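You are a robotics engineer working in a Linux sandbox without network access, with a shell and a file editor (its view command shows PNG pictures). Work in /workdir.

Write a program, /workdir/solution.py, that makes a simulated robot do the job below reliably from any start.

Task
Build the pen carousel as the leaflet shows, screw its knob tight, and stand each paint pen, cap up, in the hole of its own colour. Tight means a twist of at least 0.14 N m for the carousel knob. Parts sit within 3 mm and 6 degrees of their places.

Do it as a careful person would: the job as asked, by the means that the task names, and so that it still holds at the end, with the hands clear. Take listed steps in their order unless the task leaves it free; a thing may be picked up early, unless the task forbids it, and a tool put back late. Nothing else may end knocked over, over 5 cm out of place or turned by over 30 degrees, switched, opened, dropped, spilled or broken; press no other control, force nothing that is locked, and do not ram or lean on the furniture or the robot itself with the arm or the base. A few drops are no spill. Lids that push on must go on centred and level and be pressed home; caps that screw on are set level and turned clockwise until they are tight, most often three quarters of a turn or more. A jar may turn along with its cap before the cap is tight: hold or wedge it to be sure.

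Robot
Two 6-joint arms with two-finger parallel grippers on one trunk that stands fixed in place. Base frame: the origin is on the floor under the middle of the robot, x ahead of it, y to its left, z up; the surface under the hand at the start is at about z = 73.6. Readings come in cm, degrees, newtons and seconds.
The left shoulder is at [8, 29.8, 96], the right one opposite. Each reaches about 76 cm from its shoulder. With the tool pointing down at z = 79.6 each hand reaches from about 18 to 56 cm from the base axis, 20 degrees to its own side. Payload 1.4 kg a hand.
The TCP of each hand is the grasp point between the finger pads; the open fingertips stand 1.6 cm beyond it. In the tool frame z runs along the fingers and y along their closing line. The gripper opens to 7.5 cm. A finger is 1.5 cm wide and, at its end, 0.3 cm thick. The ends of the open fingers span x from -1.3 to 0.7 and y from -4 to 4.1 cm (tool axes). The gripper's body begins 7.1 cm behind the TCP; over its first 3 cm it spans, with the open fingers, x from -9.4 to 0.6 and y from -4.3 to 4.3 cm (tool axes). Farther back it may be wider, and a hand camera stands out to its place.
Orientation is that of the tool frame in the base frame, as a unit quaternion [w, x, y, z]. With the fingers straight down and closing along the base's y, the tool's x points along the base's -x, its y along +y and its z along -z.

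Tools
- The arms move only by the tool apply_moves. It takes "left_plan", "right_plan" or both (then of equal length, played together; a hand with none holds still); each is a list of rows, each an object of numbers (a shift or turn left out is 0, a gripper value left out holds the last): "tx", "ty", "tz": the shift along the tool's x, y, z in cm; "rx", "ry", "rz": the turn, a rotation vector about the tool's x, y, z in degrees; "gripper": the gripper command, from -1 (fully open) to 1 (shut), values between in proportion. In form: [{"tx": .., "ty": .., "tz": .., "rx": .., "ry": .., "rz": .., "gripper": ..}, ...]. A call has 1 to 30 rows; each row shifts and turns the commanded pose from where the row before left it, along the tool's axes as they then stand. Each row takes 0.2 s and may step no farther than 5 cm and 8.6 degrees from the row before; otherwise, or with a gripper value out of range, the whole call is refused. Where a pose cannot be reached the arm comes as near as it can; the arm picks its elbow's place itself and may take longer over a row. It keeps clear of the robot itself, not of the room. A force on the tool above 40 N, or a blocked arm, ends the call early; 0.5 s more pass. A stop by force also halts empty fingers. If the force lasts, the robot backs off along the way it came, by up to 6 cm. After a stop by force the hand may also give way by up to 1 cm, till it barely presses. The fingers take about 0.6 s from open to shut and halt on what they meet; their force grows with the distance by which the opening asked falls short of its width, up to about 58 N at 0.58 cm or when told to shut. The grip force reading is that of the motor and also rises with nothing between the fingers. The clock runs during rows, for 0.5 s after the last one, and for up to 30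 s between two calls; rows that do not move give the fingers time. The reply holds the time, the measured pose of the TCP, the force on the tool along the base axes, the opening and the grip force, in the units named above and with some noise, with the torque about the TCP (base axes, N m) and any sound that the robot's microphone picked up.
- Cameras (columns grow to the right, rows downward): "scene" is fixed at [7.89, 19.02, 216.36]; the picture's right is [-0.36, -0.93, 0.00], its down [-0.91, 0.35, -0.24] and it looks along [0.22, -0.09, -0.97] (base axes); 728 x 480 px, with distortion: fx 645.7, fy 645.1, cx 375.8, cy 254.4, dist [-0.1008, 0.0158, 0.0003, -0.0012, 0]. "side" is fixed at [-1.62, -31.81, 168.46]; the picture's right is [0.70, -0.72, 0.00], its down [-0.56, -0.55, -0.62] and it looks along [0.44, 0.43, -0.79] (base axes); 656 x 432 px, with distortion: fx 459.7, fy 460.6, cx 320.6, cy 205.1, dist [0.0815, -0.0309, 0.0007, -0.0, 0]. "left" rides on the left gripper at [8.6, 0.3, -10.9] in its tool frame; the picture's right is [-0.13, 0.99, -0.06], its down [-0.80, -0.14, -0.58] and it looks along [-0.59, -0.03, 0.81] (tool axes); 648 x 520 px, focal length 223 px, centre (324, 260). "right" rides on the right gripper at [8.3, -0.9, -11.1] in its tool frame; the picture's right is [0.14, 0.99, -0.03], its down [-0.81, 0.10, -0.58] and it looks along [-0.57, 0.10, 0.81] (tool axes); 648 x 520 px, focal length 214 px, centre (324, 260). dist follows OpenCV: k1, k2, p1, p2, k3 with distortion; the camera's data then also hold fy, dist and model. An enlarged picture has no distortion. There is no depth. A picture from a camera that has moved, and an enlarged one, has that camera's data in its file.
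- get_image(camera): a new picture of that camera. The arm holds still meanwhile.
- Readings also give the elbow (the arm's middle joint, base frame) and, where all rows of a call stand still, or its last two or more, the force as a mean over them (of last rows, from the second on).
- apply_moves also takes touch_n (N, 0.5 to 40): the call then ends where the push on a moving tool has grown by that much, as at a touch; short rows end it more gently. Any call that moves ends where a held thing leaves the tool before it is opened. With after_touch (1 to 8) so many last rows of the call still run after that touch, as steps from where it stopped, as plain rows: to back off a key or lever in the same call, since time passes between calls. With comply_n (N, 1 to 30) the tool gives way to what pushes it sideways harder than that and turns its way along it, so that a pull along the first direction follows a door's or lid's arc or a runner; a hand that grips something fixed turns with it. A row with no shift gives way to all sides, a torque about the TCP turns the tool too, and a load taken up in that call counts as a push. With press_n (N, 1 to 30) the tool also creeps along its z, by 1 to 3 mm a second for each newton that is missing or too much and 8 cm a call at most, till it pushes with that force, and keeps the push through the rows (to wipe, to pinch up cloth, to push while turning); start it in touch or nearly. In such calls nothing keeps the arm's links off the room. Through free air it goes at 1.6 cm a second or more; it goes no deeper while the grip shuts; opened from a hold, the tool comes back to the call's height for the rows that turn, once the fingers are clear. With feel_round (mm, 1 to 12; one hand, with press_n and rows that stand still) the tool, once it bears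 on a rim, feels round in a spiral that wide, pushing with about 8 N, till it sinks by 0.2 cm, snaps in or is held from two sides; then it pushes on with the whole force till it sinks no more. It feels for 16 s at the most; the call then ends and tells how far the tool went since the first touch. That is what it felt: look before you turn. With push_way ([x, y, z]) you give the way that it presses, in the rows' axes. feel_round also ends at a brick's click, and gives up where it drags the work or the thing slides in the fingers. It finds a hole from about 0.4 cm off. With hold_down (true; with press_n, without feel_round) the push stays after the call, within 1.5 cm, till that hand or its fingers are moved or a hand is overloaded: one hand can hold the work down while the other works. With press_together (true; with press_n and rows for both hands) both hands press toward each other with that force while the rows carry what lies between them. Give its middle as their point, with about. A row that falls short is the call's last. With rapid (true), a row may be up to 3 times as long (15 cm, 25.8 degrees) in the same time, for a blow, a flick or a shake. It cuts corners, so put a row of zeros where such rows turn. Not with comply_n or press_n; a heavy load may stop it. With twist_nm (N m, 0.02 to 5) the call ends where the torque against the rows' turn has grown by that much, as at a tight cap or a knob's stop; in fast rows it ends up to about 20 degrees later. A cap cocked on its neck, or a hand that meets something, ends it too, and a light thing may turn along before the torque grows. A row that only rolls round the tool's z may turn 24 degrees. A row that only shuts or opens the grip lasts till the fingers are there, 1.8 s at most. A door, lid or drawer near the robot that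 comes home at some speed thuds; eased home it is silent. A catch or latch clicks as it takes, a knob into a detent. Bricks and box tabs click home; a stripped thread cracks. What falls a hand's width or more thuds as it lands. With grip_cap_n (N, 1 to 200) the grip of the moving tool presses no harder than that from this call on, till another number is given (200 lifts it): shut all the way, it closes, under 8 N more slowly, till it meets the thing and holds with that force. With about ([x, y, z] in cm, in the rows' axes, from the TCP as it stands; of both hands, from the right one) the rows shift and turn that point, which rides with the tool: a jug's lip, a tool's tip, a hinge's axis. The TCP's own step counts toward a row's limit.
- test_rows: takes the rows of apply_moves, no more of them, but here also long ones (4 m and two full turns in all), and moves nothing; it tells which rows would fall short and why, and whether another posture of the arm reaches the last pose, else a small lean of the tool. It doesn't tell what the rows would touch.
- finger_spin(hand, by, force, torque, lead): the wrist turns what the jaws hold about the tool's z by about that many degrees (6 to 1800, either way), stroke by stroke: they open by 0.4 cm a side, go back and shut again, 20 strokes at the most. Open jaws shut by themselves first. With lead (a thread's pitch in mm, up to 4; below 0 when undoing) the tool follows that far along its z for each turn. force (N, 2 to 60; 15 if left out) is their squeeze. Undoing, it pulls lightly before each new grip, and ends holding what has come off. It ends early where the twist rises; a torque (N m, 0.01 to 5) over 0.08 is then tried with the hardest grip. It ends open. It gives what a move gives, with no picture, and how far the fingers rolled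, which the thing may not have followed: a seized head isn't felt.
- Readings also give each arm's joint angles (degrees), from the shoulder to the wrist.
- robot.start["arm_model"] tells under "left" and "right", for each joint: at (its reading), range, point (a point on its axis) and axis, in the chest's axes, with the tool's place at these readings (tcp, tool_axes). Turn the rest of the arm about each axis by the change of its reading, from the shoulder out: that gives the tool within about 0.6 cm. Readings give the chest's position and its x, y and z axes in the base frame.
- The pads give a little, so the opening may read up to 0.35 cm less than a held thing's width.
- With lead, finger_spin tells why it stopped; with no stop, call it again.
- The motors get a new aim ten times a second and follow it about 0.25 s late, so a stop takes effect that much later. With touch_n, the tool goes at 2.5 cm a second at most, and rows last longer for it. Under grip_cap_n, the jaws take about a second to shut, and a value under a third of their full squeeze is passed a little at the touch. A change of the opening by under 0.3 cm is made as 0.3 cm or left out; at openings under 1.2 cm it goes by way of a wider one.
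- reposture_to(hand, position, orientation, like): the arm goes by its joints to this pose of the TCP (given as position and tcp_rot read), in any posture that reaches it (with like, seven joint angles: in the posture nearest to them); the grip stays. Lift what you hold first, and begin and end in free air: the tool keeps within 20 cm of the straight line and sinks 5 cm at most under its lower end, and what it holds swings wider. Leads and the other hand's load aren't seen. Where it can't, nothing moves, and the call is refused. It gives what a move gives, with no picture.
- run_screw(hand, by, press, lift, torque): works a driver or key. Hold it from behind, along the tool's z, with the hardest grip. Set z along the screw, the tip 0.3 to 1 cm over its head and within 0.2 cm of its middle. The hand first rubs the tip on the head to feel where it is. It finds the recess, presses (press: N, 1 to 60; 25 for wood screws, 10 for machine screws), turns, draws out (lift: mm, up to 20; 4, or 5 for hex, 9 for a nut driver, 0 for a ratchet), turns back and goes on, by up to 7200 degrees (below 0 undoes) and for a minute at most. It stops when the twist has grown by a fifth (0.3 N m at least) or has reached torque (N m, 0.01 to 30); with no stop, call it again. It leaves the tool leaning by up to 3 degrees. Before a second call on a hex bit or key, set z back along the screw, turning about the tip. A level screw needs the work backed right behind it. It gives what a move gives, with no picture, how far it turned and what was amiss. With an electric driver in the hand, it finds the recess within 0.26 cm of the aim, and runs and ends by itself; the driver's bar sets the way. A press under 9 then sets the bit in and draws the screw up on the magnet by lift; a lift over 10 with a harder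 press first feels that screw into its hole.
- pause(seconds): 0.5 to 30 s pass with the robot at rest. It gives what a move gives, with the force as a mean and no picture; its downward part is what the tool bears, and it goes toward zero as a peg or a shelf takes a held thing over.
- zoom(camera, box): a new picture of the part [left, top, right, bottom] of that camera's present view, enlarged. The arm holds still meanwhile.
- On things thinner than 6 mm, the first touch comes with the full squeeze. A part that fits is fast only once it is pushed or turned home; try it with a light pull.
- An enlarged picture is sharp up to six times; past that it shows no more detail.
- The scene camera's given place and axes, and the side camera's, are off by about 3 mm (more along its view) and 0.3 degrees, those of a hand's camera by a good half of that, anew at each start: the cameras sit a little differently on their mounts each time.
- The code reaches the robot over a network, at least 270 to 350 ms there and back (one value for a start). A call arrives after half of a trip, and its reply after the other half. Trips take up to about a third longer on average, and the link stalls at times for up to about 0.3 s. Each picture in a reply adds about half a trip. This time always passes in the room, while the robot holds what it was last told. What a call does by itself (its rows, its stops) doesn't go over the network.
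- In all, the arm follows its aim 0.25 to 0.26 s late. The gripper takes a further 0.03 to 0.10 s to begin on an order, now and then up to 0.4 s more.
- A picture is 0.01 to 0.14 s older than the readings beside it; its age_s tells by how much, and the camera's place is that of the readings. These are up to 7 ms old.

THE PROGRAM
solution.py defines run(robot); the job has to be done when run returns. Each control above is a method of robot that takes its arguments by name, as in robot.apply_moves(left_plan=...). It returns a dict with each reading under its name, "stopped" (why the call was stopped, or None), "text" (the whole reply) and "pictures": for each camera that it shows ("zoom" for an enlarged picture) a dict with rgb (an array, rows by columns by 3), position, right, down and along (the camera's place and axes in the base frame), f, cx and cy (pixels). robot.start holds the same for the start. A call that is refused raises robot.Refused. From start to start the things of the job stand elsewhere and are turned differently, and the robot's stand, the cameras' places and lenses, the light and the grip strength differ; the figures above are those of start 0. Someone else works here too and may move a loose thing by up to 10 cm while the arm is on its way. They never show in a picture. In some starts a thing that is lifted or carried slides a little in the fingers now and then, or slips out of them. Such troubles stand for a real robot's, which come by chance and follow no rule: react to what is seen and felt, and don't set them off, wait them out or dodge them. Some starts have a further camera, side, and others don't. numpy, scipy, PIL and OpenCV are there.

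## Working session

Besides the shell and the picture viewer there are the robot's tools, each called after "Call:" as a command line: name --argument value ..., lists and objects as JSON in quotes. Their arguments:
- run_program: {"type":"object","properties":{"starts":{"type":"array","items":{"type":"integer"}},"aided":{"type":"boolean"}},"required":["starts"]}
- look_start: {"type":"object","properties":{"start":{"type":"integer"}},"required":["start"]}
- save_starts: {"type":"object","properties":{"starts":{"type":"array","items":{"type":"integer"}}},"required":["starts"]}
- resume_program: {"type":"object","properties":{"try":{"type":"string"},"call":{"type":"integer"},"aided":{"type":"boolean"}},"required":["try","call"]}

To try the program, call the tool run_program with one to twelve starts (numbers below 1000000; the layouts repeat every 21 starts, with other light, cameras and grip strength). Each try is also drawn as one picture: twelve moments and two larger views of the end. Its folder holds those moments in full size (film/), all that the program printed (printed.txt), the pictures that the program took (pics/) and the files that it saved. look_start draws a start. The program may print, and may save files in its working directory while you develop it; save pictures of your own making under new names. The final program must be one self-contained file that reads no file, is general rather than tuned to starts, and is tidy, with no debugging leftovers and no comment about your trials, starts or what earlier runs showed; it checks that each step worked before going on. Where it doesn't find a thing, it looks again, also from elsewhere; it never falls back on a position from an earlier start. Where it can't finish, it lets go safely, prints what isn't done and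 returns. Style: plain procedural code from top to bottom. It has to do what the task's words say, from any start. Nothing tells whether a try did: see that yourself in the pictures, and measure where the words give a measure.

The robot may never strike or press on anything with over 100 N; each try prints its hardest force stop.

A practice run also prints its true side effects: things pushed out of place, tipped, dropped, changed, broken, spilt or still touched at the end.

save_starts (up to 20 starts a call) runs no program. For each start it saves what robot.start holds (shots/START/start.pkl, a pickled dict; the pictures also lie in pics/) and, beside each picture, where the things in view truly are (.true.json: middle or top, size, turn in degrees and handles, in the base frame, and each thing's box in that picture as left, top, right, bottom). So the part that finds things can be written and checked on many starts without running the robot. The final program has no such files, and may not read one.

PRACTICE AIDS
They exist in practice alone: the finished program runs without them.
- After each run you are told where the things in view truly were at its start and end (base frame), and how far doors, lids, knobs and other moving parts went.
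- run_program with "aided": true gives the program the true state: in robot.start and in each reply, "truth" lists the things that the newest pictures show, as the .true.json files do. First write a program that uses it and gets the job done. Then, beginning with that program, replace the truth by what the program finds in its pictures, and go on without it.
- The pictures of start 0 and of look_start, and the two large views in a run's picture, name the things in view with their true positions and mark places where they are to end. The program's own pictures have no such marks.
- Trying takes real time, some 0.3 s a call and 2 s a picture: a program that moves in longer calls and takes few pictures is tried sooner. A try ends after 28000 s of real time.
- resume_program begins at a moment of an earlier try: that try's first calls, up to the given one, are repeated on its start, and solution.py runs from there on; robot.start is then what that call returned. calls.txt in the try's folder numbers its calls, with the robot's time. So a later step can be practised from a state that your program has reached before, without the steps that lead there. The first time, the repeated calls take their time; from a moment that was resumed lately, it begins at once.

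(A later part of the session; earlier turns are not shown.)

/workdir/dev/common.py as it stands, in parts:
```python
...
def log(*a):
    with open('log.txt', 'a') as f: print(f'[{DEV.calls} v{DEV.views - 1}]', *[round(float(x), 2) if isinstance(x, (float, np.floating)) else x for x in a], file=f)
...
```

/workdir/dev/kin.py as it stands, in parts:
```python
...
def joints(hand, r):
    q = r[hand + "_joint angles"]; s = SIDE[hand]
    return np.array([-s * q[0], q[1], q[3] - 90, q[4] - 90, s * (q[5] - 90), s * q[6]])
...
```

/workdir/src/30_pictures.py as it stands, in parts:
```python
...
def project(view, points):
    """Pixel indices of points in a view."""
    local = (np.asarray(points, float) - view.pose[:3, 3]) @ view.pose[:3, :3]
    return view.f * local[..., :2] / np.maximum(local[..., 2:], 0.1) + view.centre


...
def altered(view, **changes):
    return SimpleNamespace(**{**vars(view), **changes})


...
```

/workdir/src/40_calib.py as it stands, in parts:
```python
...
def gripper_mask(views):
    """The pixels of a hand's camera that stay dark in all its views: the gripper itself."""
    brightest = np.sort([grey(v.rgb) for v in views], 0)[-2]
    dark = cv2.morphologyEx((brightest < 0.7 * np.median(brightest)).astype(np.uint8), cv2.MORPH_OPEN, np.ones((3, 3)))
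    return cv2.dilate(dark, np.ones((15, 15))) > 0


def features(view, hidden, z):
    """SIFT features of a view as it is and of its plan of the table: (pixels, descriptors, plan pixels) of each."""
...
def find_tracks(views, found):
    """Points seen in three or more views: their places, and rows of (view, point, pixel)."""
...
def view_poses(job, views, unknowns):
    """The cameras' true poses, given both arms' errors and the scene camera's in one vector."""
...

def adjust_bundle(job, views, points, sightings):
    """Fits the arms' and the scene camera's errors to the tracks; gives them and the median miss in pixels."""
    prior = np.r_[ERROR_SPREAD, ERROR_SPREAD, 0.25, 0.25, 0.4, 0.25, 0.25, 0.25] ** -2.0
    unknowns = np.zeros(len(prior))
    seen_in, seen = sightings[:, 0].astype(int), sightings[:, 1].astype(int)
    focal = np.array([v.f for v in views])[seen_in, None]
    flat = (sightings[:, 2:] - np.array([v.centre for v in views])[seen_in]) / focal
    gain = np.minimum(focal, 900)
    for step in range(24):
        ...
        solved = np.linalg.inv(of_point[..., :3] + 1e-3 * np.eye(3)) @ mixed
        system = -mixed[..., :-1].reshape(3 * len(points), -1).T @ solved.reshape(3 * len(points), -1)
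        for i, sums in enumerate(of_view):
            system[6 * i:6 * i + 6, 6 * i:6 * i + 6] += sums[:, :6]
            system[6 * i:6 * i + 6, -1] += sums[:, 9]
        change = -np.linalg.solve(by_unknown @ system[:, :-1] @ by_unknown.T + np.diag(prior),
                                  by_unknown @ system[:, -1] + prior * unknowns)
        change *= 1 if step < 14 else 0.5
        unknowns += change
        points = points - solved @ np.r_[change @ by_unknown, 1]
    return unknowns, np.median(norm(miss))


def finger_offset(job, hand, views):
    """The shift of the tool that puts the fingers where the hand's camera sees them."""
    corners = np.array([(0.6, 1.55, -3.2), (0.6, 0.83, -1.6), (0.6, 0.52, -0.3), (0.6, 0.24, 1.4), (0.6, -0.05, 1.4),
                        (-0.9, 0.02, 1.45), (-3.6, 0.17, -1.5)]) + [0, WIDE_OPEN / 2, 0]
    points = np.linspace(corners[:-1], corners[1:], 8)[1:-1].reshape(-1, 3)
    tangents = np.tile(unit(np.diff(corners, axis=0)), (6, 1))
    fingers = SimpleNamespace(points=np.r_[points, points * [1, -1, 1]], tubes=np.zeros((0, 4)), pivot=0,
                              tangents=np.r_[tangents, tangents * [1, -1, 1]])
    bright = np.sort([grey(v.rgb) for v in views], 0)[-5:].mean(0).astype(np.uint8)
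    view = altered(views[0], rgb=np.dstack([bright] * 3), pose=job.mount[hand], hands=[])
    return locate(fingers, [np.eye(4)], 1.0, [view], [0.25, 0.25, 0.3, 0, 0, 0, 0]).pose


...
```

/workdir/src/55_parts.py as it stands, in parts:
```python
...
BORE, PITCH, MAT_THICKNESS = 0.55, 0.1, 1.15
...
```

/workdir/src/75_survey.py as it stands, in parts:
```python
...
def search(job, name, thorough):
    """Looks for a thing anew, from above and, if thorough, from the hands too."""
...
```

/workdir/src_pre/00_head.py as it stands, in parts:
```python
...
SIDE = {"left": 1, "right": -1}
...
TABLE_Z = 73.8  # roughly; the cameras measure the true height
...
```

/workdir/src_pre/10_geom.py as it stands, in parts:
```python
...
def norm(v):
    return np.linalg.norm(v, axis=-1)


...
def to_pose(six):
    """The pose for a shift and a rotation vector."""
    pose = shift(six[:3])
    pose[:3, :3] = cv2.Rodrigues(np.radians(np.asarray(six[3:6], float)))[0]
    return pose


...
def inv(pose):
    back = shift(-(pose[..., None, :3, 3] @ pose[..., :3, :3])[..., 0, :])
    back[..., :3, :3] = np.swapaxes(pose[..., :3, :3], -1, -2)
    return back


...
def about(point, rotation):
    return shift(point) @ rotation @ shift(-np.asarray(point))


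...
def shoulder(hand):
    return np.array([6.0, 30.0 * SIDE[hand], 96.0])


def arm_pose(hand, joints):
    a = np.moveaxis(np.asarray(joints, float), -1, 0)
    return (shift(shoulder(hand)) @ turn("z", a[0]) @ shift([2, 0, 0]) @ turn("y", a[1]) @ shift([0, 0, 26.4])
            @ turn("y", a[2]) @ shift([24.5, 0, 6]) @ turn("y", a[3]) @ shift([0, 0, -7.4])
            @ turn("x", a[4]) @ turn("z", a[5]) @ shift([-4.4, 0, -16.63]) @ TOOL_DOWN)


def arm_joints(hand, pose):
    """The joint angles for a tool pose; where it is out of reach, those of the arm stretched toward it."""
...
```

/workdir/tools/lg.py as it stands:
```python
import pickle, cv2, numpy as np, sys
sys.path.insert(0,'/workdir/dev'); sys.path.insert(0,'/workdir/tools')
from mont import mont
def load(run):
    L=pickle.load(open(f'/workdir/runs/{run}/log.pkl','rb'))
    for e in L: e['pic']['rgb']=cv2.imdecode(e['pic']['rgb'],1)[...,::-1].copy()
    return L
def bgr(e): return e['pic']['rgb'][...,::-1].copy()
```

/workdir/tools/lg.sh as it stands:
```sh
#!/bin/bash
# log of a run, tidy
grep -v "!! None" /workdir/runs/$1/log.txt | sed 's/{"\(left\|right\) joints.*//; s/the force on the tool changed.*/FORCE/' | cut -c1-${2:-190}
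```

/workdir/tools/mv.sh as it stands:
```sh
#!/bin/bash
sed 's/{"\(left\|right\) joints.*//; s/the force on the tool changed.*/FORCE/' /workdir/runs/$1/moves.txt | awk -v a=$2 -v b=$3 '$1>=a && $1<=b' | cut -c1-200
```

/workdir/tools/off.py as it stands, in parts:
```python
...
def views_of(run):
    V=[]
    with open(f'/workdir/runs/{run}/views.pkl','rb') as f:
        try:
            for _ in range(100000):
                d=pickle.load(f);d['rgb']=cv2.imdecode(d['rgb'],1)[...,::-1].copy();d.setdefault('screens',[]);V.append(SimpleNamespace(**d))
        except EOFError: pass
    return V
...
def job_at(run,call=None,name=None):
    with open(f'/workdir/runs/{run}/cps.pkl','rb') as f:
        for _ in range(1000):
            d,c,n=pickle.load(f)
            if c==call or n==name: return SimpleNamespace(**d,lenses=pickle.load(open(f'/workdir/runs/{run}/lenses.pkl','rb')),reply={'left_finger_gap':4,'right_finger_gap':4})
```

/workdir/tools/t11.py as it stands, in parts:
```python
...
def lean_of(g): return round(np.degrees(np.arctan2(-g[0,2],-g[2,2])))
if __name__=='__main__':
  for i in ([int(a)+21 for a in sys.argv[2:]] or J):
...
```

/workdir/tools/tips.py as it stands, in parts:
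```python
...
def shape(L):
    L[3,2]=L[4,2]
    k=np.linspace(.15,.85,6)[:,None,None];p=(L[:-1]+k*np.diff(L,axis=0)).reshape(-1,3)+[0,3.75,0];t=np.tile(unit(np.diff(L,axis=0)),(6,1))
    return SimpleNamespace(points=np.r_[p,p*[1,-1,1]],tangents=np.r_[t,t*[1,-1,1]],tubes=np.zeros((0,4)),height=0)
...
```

```bash
cd /workdir && tools/lg.sh 027_start94 200 | sed -n '1,4p'; tools/lg.sh 027_start94 200 | awk '/BRING red pen/{f=1} f' | head -60
```

```text
[74 v41] bundle miss 0.36 1075
[74 v41] survey True (array([46.26, 11.75, 76.5 , -0.2 ,  1.37, -5.4 ]), np.float64(0.938), array([13.4, 39.4, 19.1, 39.2]), [])
[74 v41] BRING thrust bearing home_sites
[74 v41]  plan ('left', 50, 1.4, 2.7, 'base', array([46.29, 11.75, 78.01]))
[355 v83] BRING red pen home_sites
[355 v83]  plan ('right', 50, 0.0, 2.4, 'colour wheel', array([41.02, 10.66, 79.64]))
[360 v85]   sighted red pen r [0.65 0.61] moved [-0.1  -0.12 -0.54] [ 0.18  0.34 -0.  ] truth d[-0.3  -0.7   0.69] tilt 0
[366 v86]   sighted colour wheel s [0.23] moved [-0.43 -0.04 -0.07] [ 0.06 -0.01  2.68] truth d[ 0.4  -1.07  1.15] tilt 0
[366 v86]   wheel turned 2.68
[368 v87]   grip [0.8  0.81 0.81 0.81] [24.1 24.9 24.1 22.7] moved [ 0.26  0.62 -0.19] [-1.49 -0.78 -0.88] gap 1.09 truth d[ 0.63 -1.07  0.72] tilt 0
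[372 v88]   grip [0.81 0.81 0.82 0.81] [48.2 48.1 47.3 46.6] moved [ 0.   -0.   -0.01] [-0.59  0.64 -0.51] gap 1.09 truth d[ 0.67 -0.78  0.73] tilt 0
[372 v88]   sighted colour wheel r [0.27] moved [-0.26  0.07 -0.14] [-0.11  0.02 -4.42] truth d[ 0.57 -0.97  1.08] tilt 0
[378 v88]   eased 3 [-0.04  0.05  0.05]
[381 v88]   lowered 3 [ 0.09  0.09 -0.03]
[384 v89]   sighted red pen r [0.66] moved [-0.27  0.   -0.45] [-0.62  0.37 -0.01] truth d[ 0.57 -0.76  0.82] tilt 0
[384 v89] done red pen tries 1 cpu 73.98 wall 1669.19 MB 260
[384 v89] BRING orange pen home_sites
[384 v89]  plan ('right', 45, 0.0, 1.4, 'colour wheel', array([41.24, 13.62, 79.62]))
[388 v91]   sighted orange pen r [0.69 0.63] moved [-0.13 -0.13 -0.49] [0.2  0.95 0.01] truth d[-0.43 -0.76  0.62] tilt 0
[394 v92]   sighted colour wheel s [0.24] moved [-0.41  0.01 -0.14] [-0.04  0.   -1.54] truth d[ 0.42 -1.03  1.08] tilt 0
[394 v92]   wheel turned -1.54
[396 v93]   grip [0.77 0.77 0.77 0.77] [21.9 23.  21.7 22.9] moved [ 0.36  0.59 -0.05] [ 1.21 -1.58  1.16] gap 1.12 truth d[ 0.68 -1.19  0.79] tilt 1
[400 v94]   grip [0.77 0.77 0.77 0.77] [43.5 42.7 43.7 45. ] moved [-0.  0. -0.] [-0.72  0.06 -0.74] gap 1.12 truth d[ 0.73 -0.97  0.85] tilt 0
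[400 v94]   sighted colour wheel r [0.5] moved [-0.35 -0.02 -0.17] [ 0.07 -0.    2.82] truth d[ 0.48 -1.06  1.05] tilt 0
[405 v94]   eased 3 [-0.01 -0.03 -0.04]
[408 v94]   lowered 3 [ 0.03 -0.04  0.01]
[411 v95]   sighted orange pen r [0.64] moved [-0.36  0.07 -0.41] [-0.32 -1.53 -0.  ] truth d[ 0.68 -0.61  0.85] tilt 0
[411 v95] done orange pen tries 1 cpu 76.16 wall 1741.85 MB 260
[411 v95] BRING yellow pen home_sites
[411 v95]  plan ('left', 65, 0.2, 1.5, 'colour wheel', array([42.76, 15.84, 79.58]))
[418 v97]   sighted yellow pen l [0.69 0.71] moved [ 0.39 -0.47 -0.08] [-0.12  0.48 -0.  ] truth d[ 0.14 -1.22  0.91] tilt 0
[424 v98]   UNSEEN colour wheel s [0.38] moved [-0.48 -0.01 -0.53] [-0.18  0.03  2.46] truth d[ 0.35 -1.05  0.69] tilt 0
[424 v98]   wheel turned None
[426 v99]   GRIP [0.7  0.7  0.7  0.75] [19.8 20.1 20.3 23.2] moved [-0.07 -0.09  0.25] [-1.27  0.46 -0.9 ] gap 1.09 truth d[ 1.05 -1.29  1.13] tilt 1
[429 v100]   grip [0.74 0.74 0.73 0.7 ] [46.  44.9 44.9 40.5] moved [0. 0. 0.] [0.2  0.09 0.07] gap 1.09 truth d[ 0.67 -0.95  1.04] tilt 1
[429 v100]   sighted colour wheel l [0.58] moved [-0.42  0.03 -0.05] [ 0.05 -0.01  2.18] truth d[ 0.41 -1.    1.18] tilt 0
[435 v100]   eased 4 [-0.01  0.01  0.03]
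[438 v100]   lowered 3 [-0.08  0.06  0.04]
[441 v101]   sighted yellow pen l [0.68] moved [-0.7   0.03 -0.09] [ 0.93 -0.15  0.02] truth d[ 0.36 -0.96  1.13] tilt 0
[441 v101] done yellow pen tries 1 cpu 79.23 wall 1822.31 MB 260
[441 v101] BRING green pen home_sites
[441 v101]  plan ('left', 35, 0.1, 2.6, 'colour wheel', array([45.08, 17.03, 79.52]))
[445 v103]   sighted green pen l [0.64 0.64] moved [-0.53  0.01  0.59] [0.96 0.96 0.02] truth d[ 0.53 -1.62  1.52] tilt 0
[451 v104]   sighted colour wheel s [0.25] moved [-0.4   0.03 -0.11] [-0.05  0.01 -2.15] truth d[ 0.43 -1.01  1.11] tilt 0
[451 v104]   wheel turned -2.14
[453 v105]   grip [0.83 0.83 0.83 0.84] [22.6 22.6 22.5 22.4] moved [0.04 0.12 0.04] [-0.59 -0.24 -0.52] gap 1.09 truth d[ 1.44 -1.02  0.67] tilt 1
[456 v106]   grip [0.83 0.84 0.84 0.83] [41.6 40.4 39.2 40.5] moved [-0.    0.01  0.01] [ 0.92 -0.14  1.45] gap 1.09 truth d[ 0.68 -1.22  1.14] tilt 0
[456 v106]   sighted colour wheel l [0.37] moved [-0.46 -0.11  0.01] [ 0.06 -0.01  2.61] truth d[ 0.37 -1.14  1.24] tilt 0
[462 v106]   eased 4 [ 0.04 -0.05  0.06]
[464 v106]   lowered 2 [-0.1  -0.04 -0.08]
[467 v107]   sighted green pen l [0.61] moved [-0.17 -0.06 -0.2 ] [0.56 0.19 0.02] truth d[ 0.82 -1.13  0.96] tilt 0
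[467 v107] done green pen tries 1 cpu 81.46 wall 1895.25 MB 260
[467 v107] BRING teal pen home_sites
[467 v107]  plan ('left', 40, 0.1, 1.7, 'colour wheel', array([47.84, 16.96, 79.46]))
[471 v109]   sighted teal pen l [0.68 0.59] moved [-0.27  0.1   0.36] [1.3  0.44 0.04] truth d[ 0.76 -1.53  1.15] tilt 0
[477 v110]   sighted colour wheel s [0.25] moved [-0.4   0.04 -0.14] [ 0.17 -0.01 -2.91] truth d[ 0.44 -1.    1.08] tilt 0
[477 v110]   wheel turned -2.91
[479 v111]   grip [0.7  0.7  0.71 0.7 ] [20.5 20.8 20.8 20.8] moved [-0.19  0.06  0.23] [ 0.66 -0.49  0.74] gap 1.09 truth d[ 1.31 -1.22  0.85] tilt 1
[482 v112]   grip [0.7  0.7  0.7  0.69] [37.4 37.9 37.9 37.1] moved [ 0.01  0.   -0.02] [1.07 0.3  1.29] gap 1.09 truth d[ 0.59 -1.27  1.18] tilt 0
[482 v112]   sighted colour wheel l [0.28] moved [-0.39 -0.17 -0.04] [ 0.06 -0.01  2.6 ] truth d[ 0.44 -1.2   1.18] tilt 0
[489 v112]   eased 4 [-0.16 -0.09  0.  ]
[491 v112]   lowered 2 [-0.13 -0.08 -0.03]
[494 v113]   sighted teal pen l [0.64] moved [-0.21 -0.28 -0.  ] [0.49 0.12 0.01] truth d[ 0.71 -1.31  1.09] tilt 0
[494 v113] done teal pen tries 1 cpu 83.63 wall 1980.59 MB 260
```

```bash
cd /workdir && tools/lg.sh 027_start94 200 | awk '/BRING red pen/{exit} /sighted|plan|lowered/' | cut -c1-150; for a in "96 529 547" "96 608 615" "88 666 673" "118 505 512"; do set -- $a; echo $a; tools/mv.sh 027_start$1 $2 $3 | sed 's/gap [0-9.]* [0-9.]*//; s/M \[[^]]*\]//' | cut -c1-150; done
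```

```text
[74 v41]  plan ('left', 50, 1.4, 2.7, 'base', array([46.29, 11.75, 78.01]))
[78 v43]   sighted thrust bearing l [0.72 0.77] moved [ 0.12  0.49 -0.13] [-0.57  0.09 -0.02] truth d[ 0.47 -0.51  1.13] tilt 0
[95 v45]   lowered 4 [-0.07  0.07 -0.05]
[98 v46]   sighted thrust bearing l [0.83] moved [-0.17  0.03  0.23] [-0.   -0.07 -0.  ] truth d[-0.17 -1.12  1.41] tilt 0
[98 v46]  plan ('right', 45, 0.0, 1.6, 'base', array([46.31, 11.75, 78.94]))
[105 v48]   sighted pen tray r [0.82 0.56] moved [ 0.34  0.04 -0.27] [0.33 0.16 0.  ] truth d[ 0.19 -0.83  0.61] tilt 0
[120 v50]   lowered 4 [ 0.55  0.22 -0.09]
[123 v51]   sighted pen tray r [0.77] moved [ 0.36  0.2  -0.39] [ 0.17 -0.72  0.  ] truth d[ 0.5  -0.95  0.78] tilt 0
[123 v51]  plan ('left', 40, 0.0, 1.8, 'base', array([46.36, 11.76, 81.01]))
[131 v53]   sighted short spacer l [0.75 0.76] moved [ 0.13 -0.1   0.87] [-0.82  1.62 -0.01] truth d[ 0.05 -0.51  2.12] tilt 0
[146 v55]   lowered 4 [-0.09 -0.06  0.18]
[149 v56]   sighted short spacer l [0.81] moved [-0.1   0.    0.16] [-1.12 -0.54 -0.01] truth d[ 0.08 -1.13  1.31] tilt 0
[149 v56]  plan ('left', 35, 0.0, 2.4, 'base', array([46.4 , 11.76, 82.51]))
[153 v58]   sighted colour wheel l [0.68 0.55] moved [-0.28  0.05  0.28] [0.43 0.49 0.09] truth d[ 0.11 -1.42  1.35] tilt 0
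[167 v60]   lowered 4 [0.01 0.   0.25]
[170 v61]   sighted colour wheel l [0.71] moved [-0.02 -0.09  0.27] [ 0.21  0.52 -0.74] truth d[ 0.21 -1.22  1.5 ] tilt 0
[170 v61]  plan ('left', 35, 0.0, 3.0, 'base', array([46.46, 11.77, 85.13]))
[174 v63]   sighted long spacer l [0.77 0.83] moved [-0.21  0.27  0.01] [ 0.09  0.79 -0.  ] truth d[ 0.23 -0.83  1.38] tilt 0
[190 v65]   lowered 3 [ 0.08 -0.03 -0.04]
[193 v66]   sighted long spacer l [0.83] moved [ 0.01 -0.02  0.07] [ 0.08 -0.57 -0.  ] truth d[ 0.3  -1.15  1.22] tilt 0
[193 v66]  plan ('right', 35, 0.0, 2.5, 'base', array([46.52, 11.77, 87.57]))
[200 v68]   sighted nib dish r [0.83 0.79] moved [ 0.26  0.26 -0.46] [-0.21  0.47  0.  ] truth d[ 0.45 -0.33  0.91] tilt 0
[215 v70]   lowered 3 [0.3  0.16 0.13]
[218 v71]   sighted nib dish r [0.87] moved [ 0.08  0.07 -0.39] [ 0.63 -0.46  0.  ] truth d[ 0.42 -1.05  0.73] tilt 0
[218 v71]  plan ('left', 30, 0.2, 1.7, 'base', array([46.56, 11.78, 89.07]))
[225 v73]   sighted brass collar l [0.75 0.82] moved [-0.18  0.11  0.57] [ 0.98 -0.24  0.01] truth d[ 0.09 -0.68  1.64] tilt 0
[238 v75]   lowered 2 [ 0.17 -0.03  0.11]
[241 v76]   sighted brass collar l [0.72] moved [ 0.21 -0.05 -0.02] [ 0.71 -0.94 -0.03] truth d[ 0.57 -1.27  1.12] tilt 0
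[241 v76]  plan ('left', 35, 0.0, 3.0, 'base', array([46.6 , 11.78, 90.67]))
[245 v78]   sighted knob l [0.53 0.55] moved [0.01 0.1  0.52] [-0.57  1.52 -0.01] 
[258 v80]   lowered 2 [ 0.22 -0.04  0.24]
[264 v81]   sighted knob l [0.55] moved [ 0.07 -0.3   0.25] [-0.27  0.99  0.05] 
[352 v82]   sighted knob l [0.57] moved [-0.34 -0.19  0.24] [0.78 0.55 0.03] 
[355 v83]   sighted colour wheel s [0.67] moved [-0.59 -0.05 -0.47] [  0.05   0.01 -11.97] truth d[ 0.24 -1.09  0.76] tilt 0
96 529 547
529 l 2 {'touch_n': 6} [44.86, 0.39, 93.97] lag [-0.24  0.19  0.67] F [0.4, 0.2, 0.2]   [-0.04  0.17 -0.08]  
530 l 1 {'touch_n': 6} [44.79, 0.25, 93.85] lag [ 0.03 -0.06  0.26] F [-0.2, 0.2, 0.2]   [-0.14  0.05 -0.21]  
531 l 1 {'touch_n': 6} [44.93, 0.22, 93.93] lag [-0.08 -0.16  0.18] F [-0.1, -0.7, 0.1]   [ 0.03 -0.   -0.13]  
532 l 1  [44.96, 0.11, 93.86] lag [-0.   -0.09  0.25] F [0.4, 0.4, 0.7]   [ 0.06 -0.18  0.76]  
533 l 1  [44.93, 0.12, 93.75] lag [ 0.03 -0.07  0.1 ] F [0.9, -0.3, 1.3]   [ 0.1  -0.16  0.65]  
534 l 1  [45.03, 0.22, 93.7] lag [-0.11 -0.1  -0.1 ] F [-0.2, 0.6, 1.0]   [ 0.29 -0.11  0.62]  
535 l 1  [44.98, 0.17, 93.66] lag [-0.12  0.03 -0.31] F [-0.2, 0.2, 2.0]   [ 0.17 -0.31  0.58]  
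536 l 1  [44.66, 0.48, 94.51] lag [ 0.12 -0.2  -1.4 ] F [-1.0, -0.6, -1.8]     
537 l 8  [44.72, 0.69, 104.6] lag [ 0.07 -0.4  -9.5 ] F [0.7, 0.4, 0.6]     
539 l 11 {'touch_n': 6} [44.67, 0.9, 95.45] lag [ 0.04 -0.17  9.27] F [0.1, 0.6, 1.0]     
540 l 2 {'touch_n': 6} [44.53, 0.66, 94.53] lag [0.09 0.08 0.84] F [0.2, -0.2, 1.5]   [0.02 0.02 0.06]  
542 l 2 {'touch_n': 6} [44.58, 0.34, 93.88] lag [-0.07  0.2   0.71] F [-0.5, 0.3, 0.2]   [-0.29  0.13 -0.18]  
543 l 1 {'touch_n': 6} [44.87, 0.26, 94.05] lag [-0.13 -0.06  0.14] F [0.0, 0.8, 0.5]   [ 0.06  0.03 -0.01]  
544 l 1  [44.9, 0.21, 93.86] lag [ 0.07 -0.12  0.34] F [-0.1, 0.4, -0.7]   [ 0.02 -0.12  0.75]  
545 l 1  [45.05, 0.25, 93.79] lag [-0.08 -0.12  0.15] F [0.4, 0.0, 0.0]   [ 0.22 -0.07  0.69]  
546 l 1  [45.04, 0.26, 93.72] lag [-0.08 -0.08 -0.03] F [-0.7, 0.6, 0.4]   [ 0.22 -0.17  0.63]  
547 l 1  [45.01, 0.28, 93.69] lag [-0.13 -0.03 -0.25] F [-0.2, 0.6, 0.9]   [ 0.25 -0.19  0.61]  
96 608 615
609 l 2 {'touch_n': 6} [43.36, 5.4, 93.9] lag [-0.29  0.12  0.51] F [0.4, -1.2, 0.4]   [-0.07  0.08  0.13]  
610 l 1 {'touch_n': 6} [43.44, 5.39, 93.81] lag [-0.04  0.03  0.06] F [-0.8, -0.1, 0.9]   [0.   0.06 0.04]  
611 l 1  [43.43, 5.27, 93.59] lag [0.04 0.1  0.17] F [0.0, -0.4, 0.6]   [-0.01 -0.08  0.77]  
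612 l 1  [43.56, 5.3, 93.41] lag [-0.1   0.03  0.1 ] F [-0.8, -0.6, 1.1]   [ 0.2  -0.04  0.6 ]  
613 l 1  [43.49, 5.27, 93.39] lag [-0.04  0.09 -0.13] F [1.0, 0.0, 0.0]   [ 0.14 -0.14  0.58]  
614 l 1  [43.51, 5.3, 93.32] lag [-0.13  0.1  -0.3 ] F [1.1, -0.5, 0.7]   [ 0.3  -0.09  0.52]  
615 l 1  [43.48, 5.21, 93.24] lag [-0.19  0.22 -0.47] F [0.7, -0.5, 1.0]   [ 0.34 -0.24  0.46]  
88 666 673
667 l 1 {'touch_n': 6} [46.08, 9.24, 95.84] lag [-0.14  0.06  0.33] F [0.8, -0.3, 0.4]   [-0.02 -0.05  0.14]  
668 l 1 {'touch_n': 6} [46.17, 9.37, 95.69] lag [-0.13 -0.04  0.01] F [-1.3, 0.5, 0.5]   [ 0.05  0.03 -0.01]  
669 l 1  [46.03, 9.31, 95.46] lag [0.04 0.09 0.12] F [0.6, 0.0, 0.5]   [-0.1  -0.05  0.71]  
670 l 1  [46.06, 9.29, 95.4] lag [-0.    0.12 -0.07] F [-0.3, -0.2, 0.3]   [ 0.   -0.    0.65]  
671 l 1  [46.1, 9.25, 95.31] lag [-0.01  0.14 -0.23] F [-0.4, -0.9, 2.5]   [ 0.06 -0.06  0.55]  
672 l 1  [46.25, 9.27, 95.26] lag [-0.16  0.12 -0.43] F [0.5, -0.8, 3.5]   [ 0.3  -0.11  0.49]  
673 l 1  [46.2, 9.18, 95.22] lag [-0.13  0.24 -0.64] F [-1.3, -0.4, 3.4]   [ 0.3  -0.31  0.44]  
118 505 512
506 r 2 {'touch_n': 6} [54.5, 9.73, 94.34] lag [-0.02 -0.04 -0.02] F [-0.2, 0.6, 0.5]   [-0.04  0.16  0.23]  
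507 r 1 {'touch_n': 6} [54.57, 9.57, 94.21] lag [ 0.02 -0.04 -0.42] F [0.2, 0.2, 0.6]   [-0.    0.04  0.1 ]  
508 r 1  [54.48, 9.52, 93.88] lag [ 0.18 -0.15 -0.27] F [0.2, 0.3, 0.7]   [-0.11 -0.02  0.72]  
509 r 1  [54.58, 9.59, 93.78] lag [ 0.08 -0.23 -0.42] F [-0.1, -1.5, 0.6]   [0.02 0.05 0.62]  
510 r 1  [54.66, 9.6, 93.77] lag [ 0.06 -0.23 -0.66] F [0.8, -0.8, 0.3]   [0.19 0.13 0.62]  
511 r 1  [54.66, 9.6, 93.63] lag [ 0.04 -0.26 -0.77] F [0.4, 0.7, 0.8]   [0.22 0.17 0.48]  
512 r 1  [54.74, 9.63, 93.61] lag [-0.12 -0.36 -1.  ] F [0.2, 0.3, 2.3]   [0.4  0.25 0.47]  
```

```bash
cd /workdir && tools/lg.sh 027_start102 200 | awk '/BRING nib/{f=1} /SEARCH/{exit} f' ; tools/mv.sh 027_start102 200 217 | sed 's/M \[[^]]*\]//' | cut -c1-170; cat > tools/cq.py <<'E'
import sys,re,numpy as np
np.set_printoptions(precision=2,suppress=True)
for r in sys.argv[1:]:
    L=open(f'/workdir/runs/{r}/log.txt').read().split('\n');D={'l':[],'r':[],'s':[]};M={'l':[],'r':[],'s':[]}
    for l in L:
        m=re.search(r'sighted (.*) ([lrs]) \[.*moved \[(.*?)\].*truth d\[(.*?)\]',l)
        if m:
            D[m[2]].append(np.fromstring(m[4],sep=' '))
            if m[1]=='colour wheel': M[m[2]].append(np.fromstring(m[3],sep=' '))
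    print(r,int(r.split('t')[-1])%21,L[0].split('miss')[1],'| sd',np.std(D['l']+D['r'],0),'| wheel moved',*[f'{k}{np.median(v,0)}' for k,v in M.items() if v],'miss',sum('MISSED' in l for l in L))
E
python3 tools/cq.py $(ls runs | grep '^02[47]')
```

```text
[196 v66] BRING nib dish home_sites
[196 v66]  plan ('right', -130, 0.1, 3.0, None, array([ 34.49, -13.91,  77.37]))
[200 v68]   sighted nib dish r [0.76 0.71] moved [ 0.23 -0.17 -0.28] [-9.6   0.09  2.45] truth d[-0.23 -0.24  0.38] tilt 20
[209 v69]   grip [0.58 0.57 0.57 0.56] [12.5 11.3 11.9 12. ] moved [-0.14  0.18 -0.09] [-0.79  0.78  0.36] gap 4.98 truth d[-0.44  0.22 -0.29] tilt 90
[212 v69]   lowered 1 [-0.04 -0.04  0.01]
[215 v70]   UNSEEN nib dish r [0.09] moved [-0.58 -0.81 -0.42] [-5.61 -7.28  1.25] truth d[-2.26  2.48  1.15] tilt 0
[217 v71]   UNSEEN nib dish r [0.11] moved [ 1.1   0.44 -0.48] [-6.78 -6.22 -0.79] truth d[-0.58  3.73  1.09] tilt 0
201 r 2 {'touch_n': 6} [29.18, 1.27, 79.07] lag [-0.14  0.46  1.09] F [-0.1, 0.4, 1.4]  gap 7.28 0.0   
202 r 5 {'touch_n': 6} [28.88, 1.38, 76.97] lag [0.31 0.11 1.86] F [0.2, -0.6, 1.6]  gap 7.28 0.0 [-0.29 -0.12  0.56]  
203 r 2 {'touch_n': 6} [29.04, 1.56, 76.44] lag [0.16 0.11 0.27] F [0.2, -0.5, 1.0]  gap 7.28 0.1 [-0.13  0.06  0.03]  
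204 r 1 {'touch_n': 6} [29.14, 1.51, 76.41] lag [ 0.29  0.25 -0.14] F [-0.3, 0.5, 0.6]  gap 7.28 0.1 [-0.06  0.03  0.  ]  
205 r 1 {'touch_n': 6} [29.23, 1.44, 76.42] lag [ 0.33  0.26 -0.17] F [0.3, 0.7, 0.5]  gap 7.28 0.0 [-0.07  0.03  0.01]  
206 r 2 {'grip_cap_n': 20} [29.17, 1.41, 76.33] lag [ 0.51  0.2  -0.08] F [-0.27, 0.25, -0.09]  gap 4.98 16.7   
207 r 6  [29.29, 1.28, 80.18] lag [ 0.39  0.33 -3.93] F [1.0, 0.7, -0.8]  gap 4.98 16.1   
208 r 24  [34.2, -13.89, 81.24] lag [-4.48 15.5  -0.95] F [-0.7, 0.2, -0.8]  gap 4.98 16.0   
210 r 3 {'touch_n': 6} [34.4, -14.08, 79.88] lag [0.12 0.23 1.09] F [0.3, 0.1, -0.7]  gap 4.98 16.5   
211 r 3 {'touch_n': 6} [34.58, -14.05, 78.8] lag [0.11 0.03 0.84] F [-0.2, 0.5, 0.1]  gap 4.98 15.9 [-0.1  -0.03  0.31]  
212 r 2 {'touch_n': 5} [34.63, -14.05, 78.1] lag [0.29 0.08 0.43] F [0.5, 0.1, -0.3]  gap 4.98 15.9 [-0.04 -0.04  0.01]  
213 r 2  [34.64, -14.07, 78.03] lag [ 0.27  0.1  -0.2 ] F [-0.71, -0.15, -0.06]  gap 6.97 0.1   
214 r 3  [34.66, -14.08, 82.64] lag [ 0.25  0.11 -4.81] F [-0.3, -0.5, -0.9]  gap 6.97 0.0   
216 r 3  [34.67, -14.15, 86.71] lag [ 0.26  0.15 -3.87] F [-0.3, 0.3, -1.2]  gap 6.97 0.2   
024_start63 0  0.28 858 | sd [0.12 0.1  0.11] | wheel moved l[ 0.09 -0.07  0.03] r[ 0.06  0.08 -0.04] s[ 0.13 -0.01 -0.27] miss 0
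024_start67 4  0.3 997 | sd [0.11 0.07 0.1 ] | wheel moved l[ 0.03 -0.05  0.21] miss 0
024_start68 5  0.3 854 | sd [0.16 0.08 0.07] | wheel moved l[ 0.01 -0.01  0.14] r[-0.04  0.03  0.1 ] s[ 0.13 -0.01 -0.21] miss 1
024_start71 8  0.28 792 | sd [0.1  0.07 0.1 ] | wheel moved l[ 0.04 -0.03  0.07] r[0.01 0.   0.03] s[ 0.1  -0.03 -0.27] miss 0
024_start72 9  0.26 880 | sd [0.18 0.08 0.1 ] | wheel moved l[ 0.14 -0.07  0.01] r[0.07 0.01 0.05] s[ 0.12 -0.01 -0.25] miss 3
024_start73 10  0.28 956 | sd [0.18 0.13 0.14] | wheel moved l[ 0.11 -0.    0.  ] r[0.05 0.15 0.  ] s[ 0.    0.06 -0.27] miss 0
024_start77 14  0.28 997 | sd [0.14 0.09 0.15] | wheel moved l[ 0.01 -0.08  0.03] r[0.04 0.08 0.08] s[ 0.1  -0.07 -0.22] miss 2
024_start79 16  0.29 773 | sd [0.08 0.07 0.16] | wheel moved l[ 0.01 -0.04  0.1 ] s[-0.06  0.06 -0.14] miss 0
024_start81 18  0.26 1114 | sd [0.22 0.12 0.11] | wheel moved l[ 0.04 -0.2   0.01] r[-0.04 -0.01  0.03] s[ 0.08  0.05 -0.3 ] miss 1
024_start82 19  0.28 896 | sd [0.14 0.1  0.12] | wheel moved l[ 0.04 -0.04  0.06] r[ 0.09 -0.03  0.01] s[ 0.14 -0.04 -0.27] miss 1
024_start97 13  0.28 971 | sd [0.15 0.14 0.09] | wheel moved l[ 0.14 -0.04 -0.07] r[ 0.03 -0.05 -0.05] s[-0.14  0.04 -0.31] miss 4
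027_start100 16  0.29 1006 | sd [0.12 0.1  0.12] | wheel moved l[ 0.03 -0.02  0.09] s[ 0.1   0.05 -0.25] miss 0
027_start102 18  0.29 1055 | sd [0.09 0.06 0.2 ] | wheel moved l[0.03 0.06 0.12] miss 0
027_start118 13  0.27 1195 | sd [0.16 0.09 0.07] | wheel moved l[ 0.14 -0.08  0.01] r[ 0.02 -0.01  0.03] s[ 0.1  -0.08 -0.29] miss 1
027_start85 1  0.28 1178 | sd [0.15 0.09 0.08] | wheel moved l[-0.01  0.04  0.03] r[0.07 0.03 0.01] s[-0.06 -0.05 -0.16] miss 0
027_start86 2  0.31 1003 | sd [0.15 0.13 0.16] | wheel moved l[0.1  0.02 0.1 ] s[ 0.02  0.08 -0.26] miss 0
027_start88 4  0.3 979 | sd [0.11 0.11 0.1 ] | wheel moved l[ 0.15  0.01 -0.04] r[ 0.14  0.12 -0.04] s[ 0.06  0.02 -0.3 ] miss 1
027_start91 7  0.29 931 | sd [0.19 0.09 0.11] | wheel moved l[ 0.08 -0.11  0.05] r[0.15 0.01 0.03] s[ 0.04 -0.03 -0.28] miss 0
027_start94 10  0.36 1075 | sd [0.31 0.29 0.27] | wheel moved l[-0.34 -0.09  0.  ] r[-0.31  0.03 -0.17] s[-0.49  0.01 -0.14] miss 20
027_start95 11  0.27 1190 | sd [0.13 0.12 0.09] | wheel moved l[-0.03 -0.01  0.04] r[0.01 0.12 0.06] s[-0.04  0.13 -0.23] miss 0
027_start96 12  0.26 1092 | sd [0.13 0.09 0.11] | wheel moved l[ 0.18 -0.15  0.02] r[ 0.03 -0.1   0.04] s[ 0.09  0.09 -0.21] miss 4
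```

```bash
cd /workdir/tools; export OPENBLAS_NUM_THREADS=1; cat > t61.py <<'E'
from off import *
import off
def tracks_of(run):
    import os
    fn=f'/workdir/runs/{run}/tracks.pkl'
    if os.path.exists(fn): return pickle.load(open(fn,'rb'))
    V=views_of(run);job=job_at(run,name='survey');n=max(i for i,v in enumerate(V[:46]) if v.tag<=V[0].tag+200 and v.camera=='right' and v.f<1.05*job.lenses['right']['f'])+1
    views=[v for v in V[1:n] if v.camera=='scene' or v.f<1.001*job.lenses[v.camera]['f']]
    own = {hand: [v for v in views if v.camera == hand] for hand in SIDE};masks = {hand: gripper_mask(own[hand]) for hand in SIDE}
    found = [features(v, masks.get(v.camera, np.zeros(v.rgb.shape[:2], bool)), TABLE_Z+MAT_THICKNESS) for v in views]
    P,S=find_tracks(views,found);out=(job,[altered(v,rgb=None) for v in views],P,S);job.lenses=None;pickle.dump(out,open(fn,'wb'));return out
if __name__=='__main__':
    src=open('../src/40_calib.py').read();src=src[src.index('def adjust_bundle'):src.index('def finger_offset')]
    src=src.replace("        unknowns += change\n","        unknowns += change; print(step,round(np.median(norm(miss)),3),round((prior*unknowns**2).sum()),unknowns[[0,1,2,9,28,29,30,37]],abs(change).max().round(2))\n").replace("    return unknowns,","    print(np.array([np.median(norm(miss)[seen_in==i]) for i in range(len(views))]),np.bincount(seen_in));print(unknowns[:28],unknowns[28:56],unknowns[56:],sep='\\n')\n    return unknowns,")
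    exec(src)
    job,views,P,S=tracks_of(sys.argv[1]);adjust_bundle(job,views,P,S)
    for v in views[9:]: 
        if v.joints[2]<-30: print(v.camera,v.joints)
E
python3 t61.py 027_start94
```

```text
0 13.739 408 [ 1.15 -0.02  1.36 -8.21 -1.65  0.85 -1.11  5.77] 8.21
1 1.607 412 [ 2.22  0.09  1.25 -7.44 -3.13  0.56 -0.52  5.77] 3.05
2 1.104 721 [  2.5   -1.33   2.57 -10.13  -3.49  -0.46  -0.18   6.19] 2.8
3 0.94 1229 [  3.29  -3.42   1.06 -10.68  -4.65  -2.21  -0.9    6.04] 2.09
4 1.971 937 [ 3.27 -2.56  0.93 -9.93 -3.93 -1.06 -2.06  5.83] 2.72
5 1.16 1068 [  3.42  -1.82   1.71 -10.59  -4.46  -0.68  -2.32   6.88] 1.64
6 0.88 997 [  3.4   -1.36   2.34 -10.9   -4.56  -0.58  -3.06   7.34] 1.08
7 0.759 983 [  3.42  -1.36   2.31 -10.9   -4.53  -0.59  -3.44   7.31] 0.38
8 0.734 729 [ 2.82 -1.43  2.61 -9.99 -2.41  0.19  0.88  7.63] 4.32
9 0.964 410 [ 2.22 -1.88  2.7  -9.14 -0.1   0.27  0.01  6.18] 3.47
10 0.821 351 [ 2.28 -1.55  2.58 -8.31 -0.28 -0.07  0.65  5.5 ] 1.72
11 0.654 283 [ 2.25 -1.43  2.65 -7.86 -0.12 -0.29  0.78  5.17] 0.6
12 0.586 204 [ 2.07 -1.41  2.62 -7.55 -0.34 -0.41  0.6   5.21] 0.69
13 0.506 184 [ 2.2  -1.37  2.7  -7.59 -0.26 -0.5   0.52  5.  ] 0.24
14 0.458 177 [ 2.27 -1.37  2.7  -7.63 -0.25 -0.52  0.52  4.89] 0.11
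15 0.425 174 [ 2.32 -1.38  2.7  -7.67 -0.23 -0.54  0.52  4.8 ] 0.08
16 0.406 179 [ 2.47 -1.36  2.74 -7.74 -0.22 -0.6   0.37  4.78] 0.15
17 0.395 186 [ 2.59 -1.35  2.76 -7.81 -0.22 -0.63  0.28  4.74] 0.12
18 0.391 195 [ 2.7  -1.3   2.81 -7.96 -0.23 -0.6   0.18  4.71] 0.17
19 0.38 202 [ 2.79 -1.26  2.84 -8.08 -0.25 -0.56  0.1   4.68] 0.14
20 0.377 207 [ 2.84 -1.2   2.87 -8.2  -0.28 -0.51  0.03  4.65] 0.14
21 0.37 212 [ 2.89 -1.16  2.89 -8.29 -0.3  -0.47 -0.02  4.64] 0.11
22 0.371 218 [ 2.95 -1.11  2.89 -8.37 -0.31 -0.42 -0.08  4.61] 0.11
23 0.369 222 [ 2.99 -1.07  2.9  -8.43 -0.32 -0.39 -0.12  4.6 ] 0.09
[ nan 1.78 0.85 0.26 0.1  0.2  0.21 0.24 0.2  0.3  0.25 0.36 0.42 0.26 0.67 0.68 0.43 0.41 0.32 1.98 0.56 0.31 0.3  0.47 0.32 0.28 0.44 0.85 0.64 0.43 0.55 0.28 0.29 0.34 0.38 0.34 0.43] [  0  23  29  26  15 160 205  86 272 247   9 252 205 428 173 355 402 309 313 218 268 293 203  47 125  94 127 153  66 169 222 141 166 108 187  85  67]
[ 2.99 -1.07  2.9   0.41  1.48 -0.06 -0.59 -1.82  2.99 -8.43 -0.15  0.83  0.09  0.19 -0.17  0.05  0.25  0.05  0.01  0.67 -0.08 -0.03  0.29 -0.05 -0.06  0.23 -0.2  -0.01]
[-0.32 -0.39 -0.12 -0.11 -0.48  0.04 -1.79  0.47 -0.73  4.6   1.78 -1.73 -0.27 -0.12 -0.07 -0.08  0.2  -0.05  0.04 -0.01  0.25 -0.03 -0.14  0.4  -0.04 -0.09 -0.    0.01]
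[ 0.12 -0.48  0.93 -0.21  0.4   1.4 ]
left [-12.81  48.94 -53.53 -20.6  -25.92 -44.  ]
left [-22.52  49.28 -54.04 -20.21  26.24  44.1 ]
right [ 50.46  48.8  -50.31 -28.24 -20.91 -33.02]
right [ 59.79  46.65 -49.23 -17.83  -0.14  -0.26]
right [ 45.43  39.18 -35.42 -43.17  24.14  26.39]
right [ 30.36  49.86 -55.7  -19.53  26.    44.08]
right [ 39.9   50.19 -56.29 -19.07 -25.94 -43.86]
numpy/_core/fromnumeric.py:3860: RuntimeWarning: Mean of empty slice.
  return _methods._mean(a, axis=axis, dtype=dtype,
numpy/_core/_methods.py:144: RuntimeWarning: invalid value encountered in scalar divide
  ret = ret.dtype.type(ret / rcount)
```

```bash
cd /workdir/tools; export OPENBLAS_NUM_THREADS=1; cat t52.py | head -60; cat > t62.py <<'E'
from t61 import *
from scipy.optimize import least_squares
for run in sys.argv[1:]:
    job,views,P,S=tracks_of(run)
    st=np.array([v.camera in SIDE and v.joints[2]<-30 for v in views])
    src=open('../src/40_calib.py').read();src=src[src.index('def adjust_bundle'):src.index('def finger_offset')].replace("return unknowns,","return points, unknowns,");exec(src)
    K=S[~st[S[:,0].astype(int)]];Q,u,m=adjust_bundle(job,views,P,K);good=np.bincount(K[:,1].astype(int),minlength=len(P))>=3
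    print(run,round(m,3),u[:12],u[28:40],u[56:],sep='\n')
    poses=view_poses(job,views,u)
    for i in np.nonzero(st)[0]:
        v=views[i];s=S[(S[:,0]==i)&good[S[:,1].astype(int)]];T=poses[i]@inv(job.mount[v.camera])
        if len(s)<10: continue
        f=lambda x:(project(altered(v,pose=T@to_pose(x)@job.mount[v.camera]),Q[s[:,1].astype(int)])-s[:,2:]).ravel()
        r=least_squares(f,np.zeros(6),loss='soft_l1',f_scale=.5);e=u[:-6].reshape(2,-1)[int(v.camera=='right')]
        base = about(shoulder(v.camera), to_pose(np.r_[e[0] + 0.42 * e[9], e[1:6]] / 1000));change = 1000 * (arm_joints(v.camera, base @ arm_pose(v.camera, v.joints)) - v.joints)
        print('  ',v.camera[0],v.joints.round(),len(s),round(np.median(abs(r.fun)),2),'off',(T@to_pose(r.x)-T)[:3,3],'dj',arm_joints(v.camera,T@to_pose(r.x)@inv(to_pose(e[22:])))-arm_joints(v.camera,T@inv(to_pose(e[22:]))),'chg',change[1:4].round(1))
E
python3 t62.py 027_start94 027_start88 027_start102
```

```text
from off import *
from t11 import lean_of
for r,c,n in [('65',514,'knob'),('70',116,'short spacer'),('76',117,'short spacer'),('80',None,'short spacer'),('64',None,'short spacer'),('69',None,'short spacer'),('65',67,'thrust bearing')]:
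    job=job_at('023_start'+r,name=n);job.setbacks=0;m,s=plan_move(job,n,home_sites(job,n));print(r,n,m.hand,lean_of(m.grip),round(m.cost,1),round(m.room,1),'yaw',round(bearing_of(-m.tool[:3,0])),'mat',round(bearing_of(job.base[:3,0])),'off',off_mat(job,job.poses[n][:3,3]).round(2),s.holder)
027_start94
0.254
[ 0.02 -0.67  0.25  0.2  -0.64  0.29  0.29 -0.03 -0.03 -6.09 -0.29  0.87]
[ 0.17 -0.59 -0.36 -0.35 -0.93 -0.22 -0.22  0.24  0.26  3.73  1.66 -1.93]
[-0.08  0.02  0.1  -0.14 -0.02  0.1 ]
   l [-13.  49. -54. -21. -26. -44.] 167 0.32 off [-0.08 -0.04 -0.17] dj [-0.13 -0.5   1.26 -0.88  0.32  0.51] chg [-13.   22.1 -10.3]
   l [-23.  49. -54. -20.  26.  44.] 193 0.3 off [ 0.14 -0.   -0.11] dj [ 0.08  1.42 -2.48  1.63 -0.01  0.33] chg [-10.8  18.2  -7.1]
   r [ 50.  49. -50. -28. -21. -33.] 163 0.2 off [ 0.12 -0.1  -0.13] dj [-0.13 -0.24  0.77 -0.58 -0.11 -0.01] chg [ 1.9 -3.1  0.2]
   r [ 60.  47. -49. -18.  -0.  -0.] 98 0.27 off [ 0.08 -0.11 -0.1 ] dj [-0.17 -0.34  0.85 -0.5   0.12  0.24] chg [ 1.  -1.3  0.1]
   r [ 45.  39. -35. -43.  24.  26.] 103 0.25 off [ 0.07  0.02 -0.17] dj [ 0.   -0.17  0.75 -0.76 -0.15 -0.12] chg [ 2.3 -3.9  2. ]
   r [ 30.  50. -56. -20.  26.  44.] 65 0.31 off [ 0.04 -0.14 -0.14] dj [-0.12 -0.95  2.15 -1.21 -0.11  0.07] chg [  6.3 -12.    5.9]
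   r [ 40.  50. -56. -19. -26. -44.] 147 0.23 off [ 0.02 -0.03 -0.01] dj [-0.1   0.51 -1.    0.6   0.19  0.16] chg [ 3.8 -7.   1.9]
027_start88
0.248
[-0.11 -0.15 -0.13  0.19 -0.78 -0.41 -0.41  0.02  0.22  5.34  1.37 -2.21]
[-0.   -0.03  0.01  0.02 -1.1   0.09  0.09  0.39  0.02 -1.25 -0.65 -1.54]
[-0.11 -0.03 -0.05 -0.09 -0.02  0.04]
   l [-13.  49. -54. -20. -26. -44.] 122 0.29 off [0.26 0.55 0.14] dj [ 0.64  2.92 -6.07  3.48  0.08  0.03] chg [ 10.6 -20.6   9.4]
   l [-23.  49. -53. -21.  26.  44.] 133 0.22 off [0.25 0.42 0.13] dj [ 0.53  2.55 -5.27  3.    0.03  0.05] chg [  9.4 -18.1   7.6]
   r [ 31.  40. -40. -26.  -4. -10.] 179 0.23 off [ 0.02 -0.01  0.02] dj [-0.06  0.11 -0.24  0.17  0.16  0.08] chg [-2.6  2.6 -1. ]
   r [ 44.  47. -48. -29. -21. -33.] 210 0.21 off [ 0.04 -0.08  0.05] dj [-0.12 -0.22  0.31 -0.21  0.11  0.09] chg [-2.5  2.9 -1.1]
   r [ 52.  48. -53. -16.   0.  -0.] 139 0.18 off [-0.    0.02 -0.06] dj [ 0.04 -0.32  0.75 -0.58 -0.08 -0.05] chg [-2.4  3.1 -1.4]
   r [ 39.  43. -41. -41.  24.  26.] 70 0.33 off [-0.17  0.14  0.03] dj [ 0.35 -0.18  0.21 -0.13 -0.55 -0.35] chg [-2.4  2.6 -1.1]
   r [ 27.  48. -52. -21.  26.  44.] 106 0.21 off [-0.02  0.06  0.06] dj [ 0.12  0.11 -0.37  0.19 -0.25 -0.3 ] chg [-3.4  4.3 -2. ]
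   r [ 36.  49. -53. -21. -26. -44.] 183 0.22 off [ 0.13 -0.04  0.15] dj [-0.17  0.98 -2.2   1.4   0.18 -0.02] chg [-3.1  3.8 -1.5]
027_start102
0.251
[ 0.16  0.18  0.07 -0.07 -0.57  0.19  0.19  0.41  0.36 -3.8  -1.34  0.26]
[-0.02  0.03 -0.18  0.1  -0.36  0.24  0.24  0.21  0.14 -0.12 -1.59 -1.18]
[ 0.01  0.03  0.01 -0.19  0.19 -0.07]
   l [-43.  46. -45. -31.  21.  33.] 240 0.23 off [0.04 0.04 0.04] dj [ 0.11  0.03 -0.15  0.11 -0.17 -0.13] chg [-4.9  7.7 -2.9]
   l [-52.  39. -36. -24.   0.   0.] 184 0.25 off [ 0.04 -0.05 -0.02] dj [-0.02  0.3  -0.46  0.25  0.07  0.06] chg [-3.8  5.4 -2.1]
   l [-27.  50. -56. -20. -26. -44.] 176 0.28 off [-0.24  0.   -0.  ] dj [-0.18 -0.72  1.22 -0.46  0.27  0.31] chg [-8.5 14.6 -6.9]
   l [-36.  50. -56. -19.  26.  44.] 240 0.25 off [-0.3   0.16  0.03] dj [-0.05 -1.49  2.6  -1.15 -0.01  0.05] chg [-7.6 12.8 -5.4]
   r [ 15.  50. -54. -20.  26.  44.] 119 0.29 off [0.05 0.07 0.04] dj [ 0.07  0.32 -0.66  0.29 -0.03 -0.02] chg [-1.   1.6 -1. ]
   r [ 24.  51. -56. -19. -26. -44.] 141 0.34 off [-0.09  0.   -0.05] dj [ 0.06 -1.03  2.08 -1.25 -0.07 -0.02] chg [-1.   1.6 -0.9]
```

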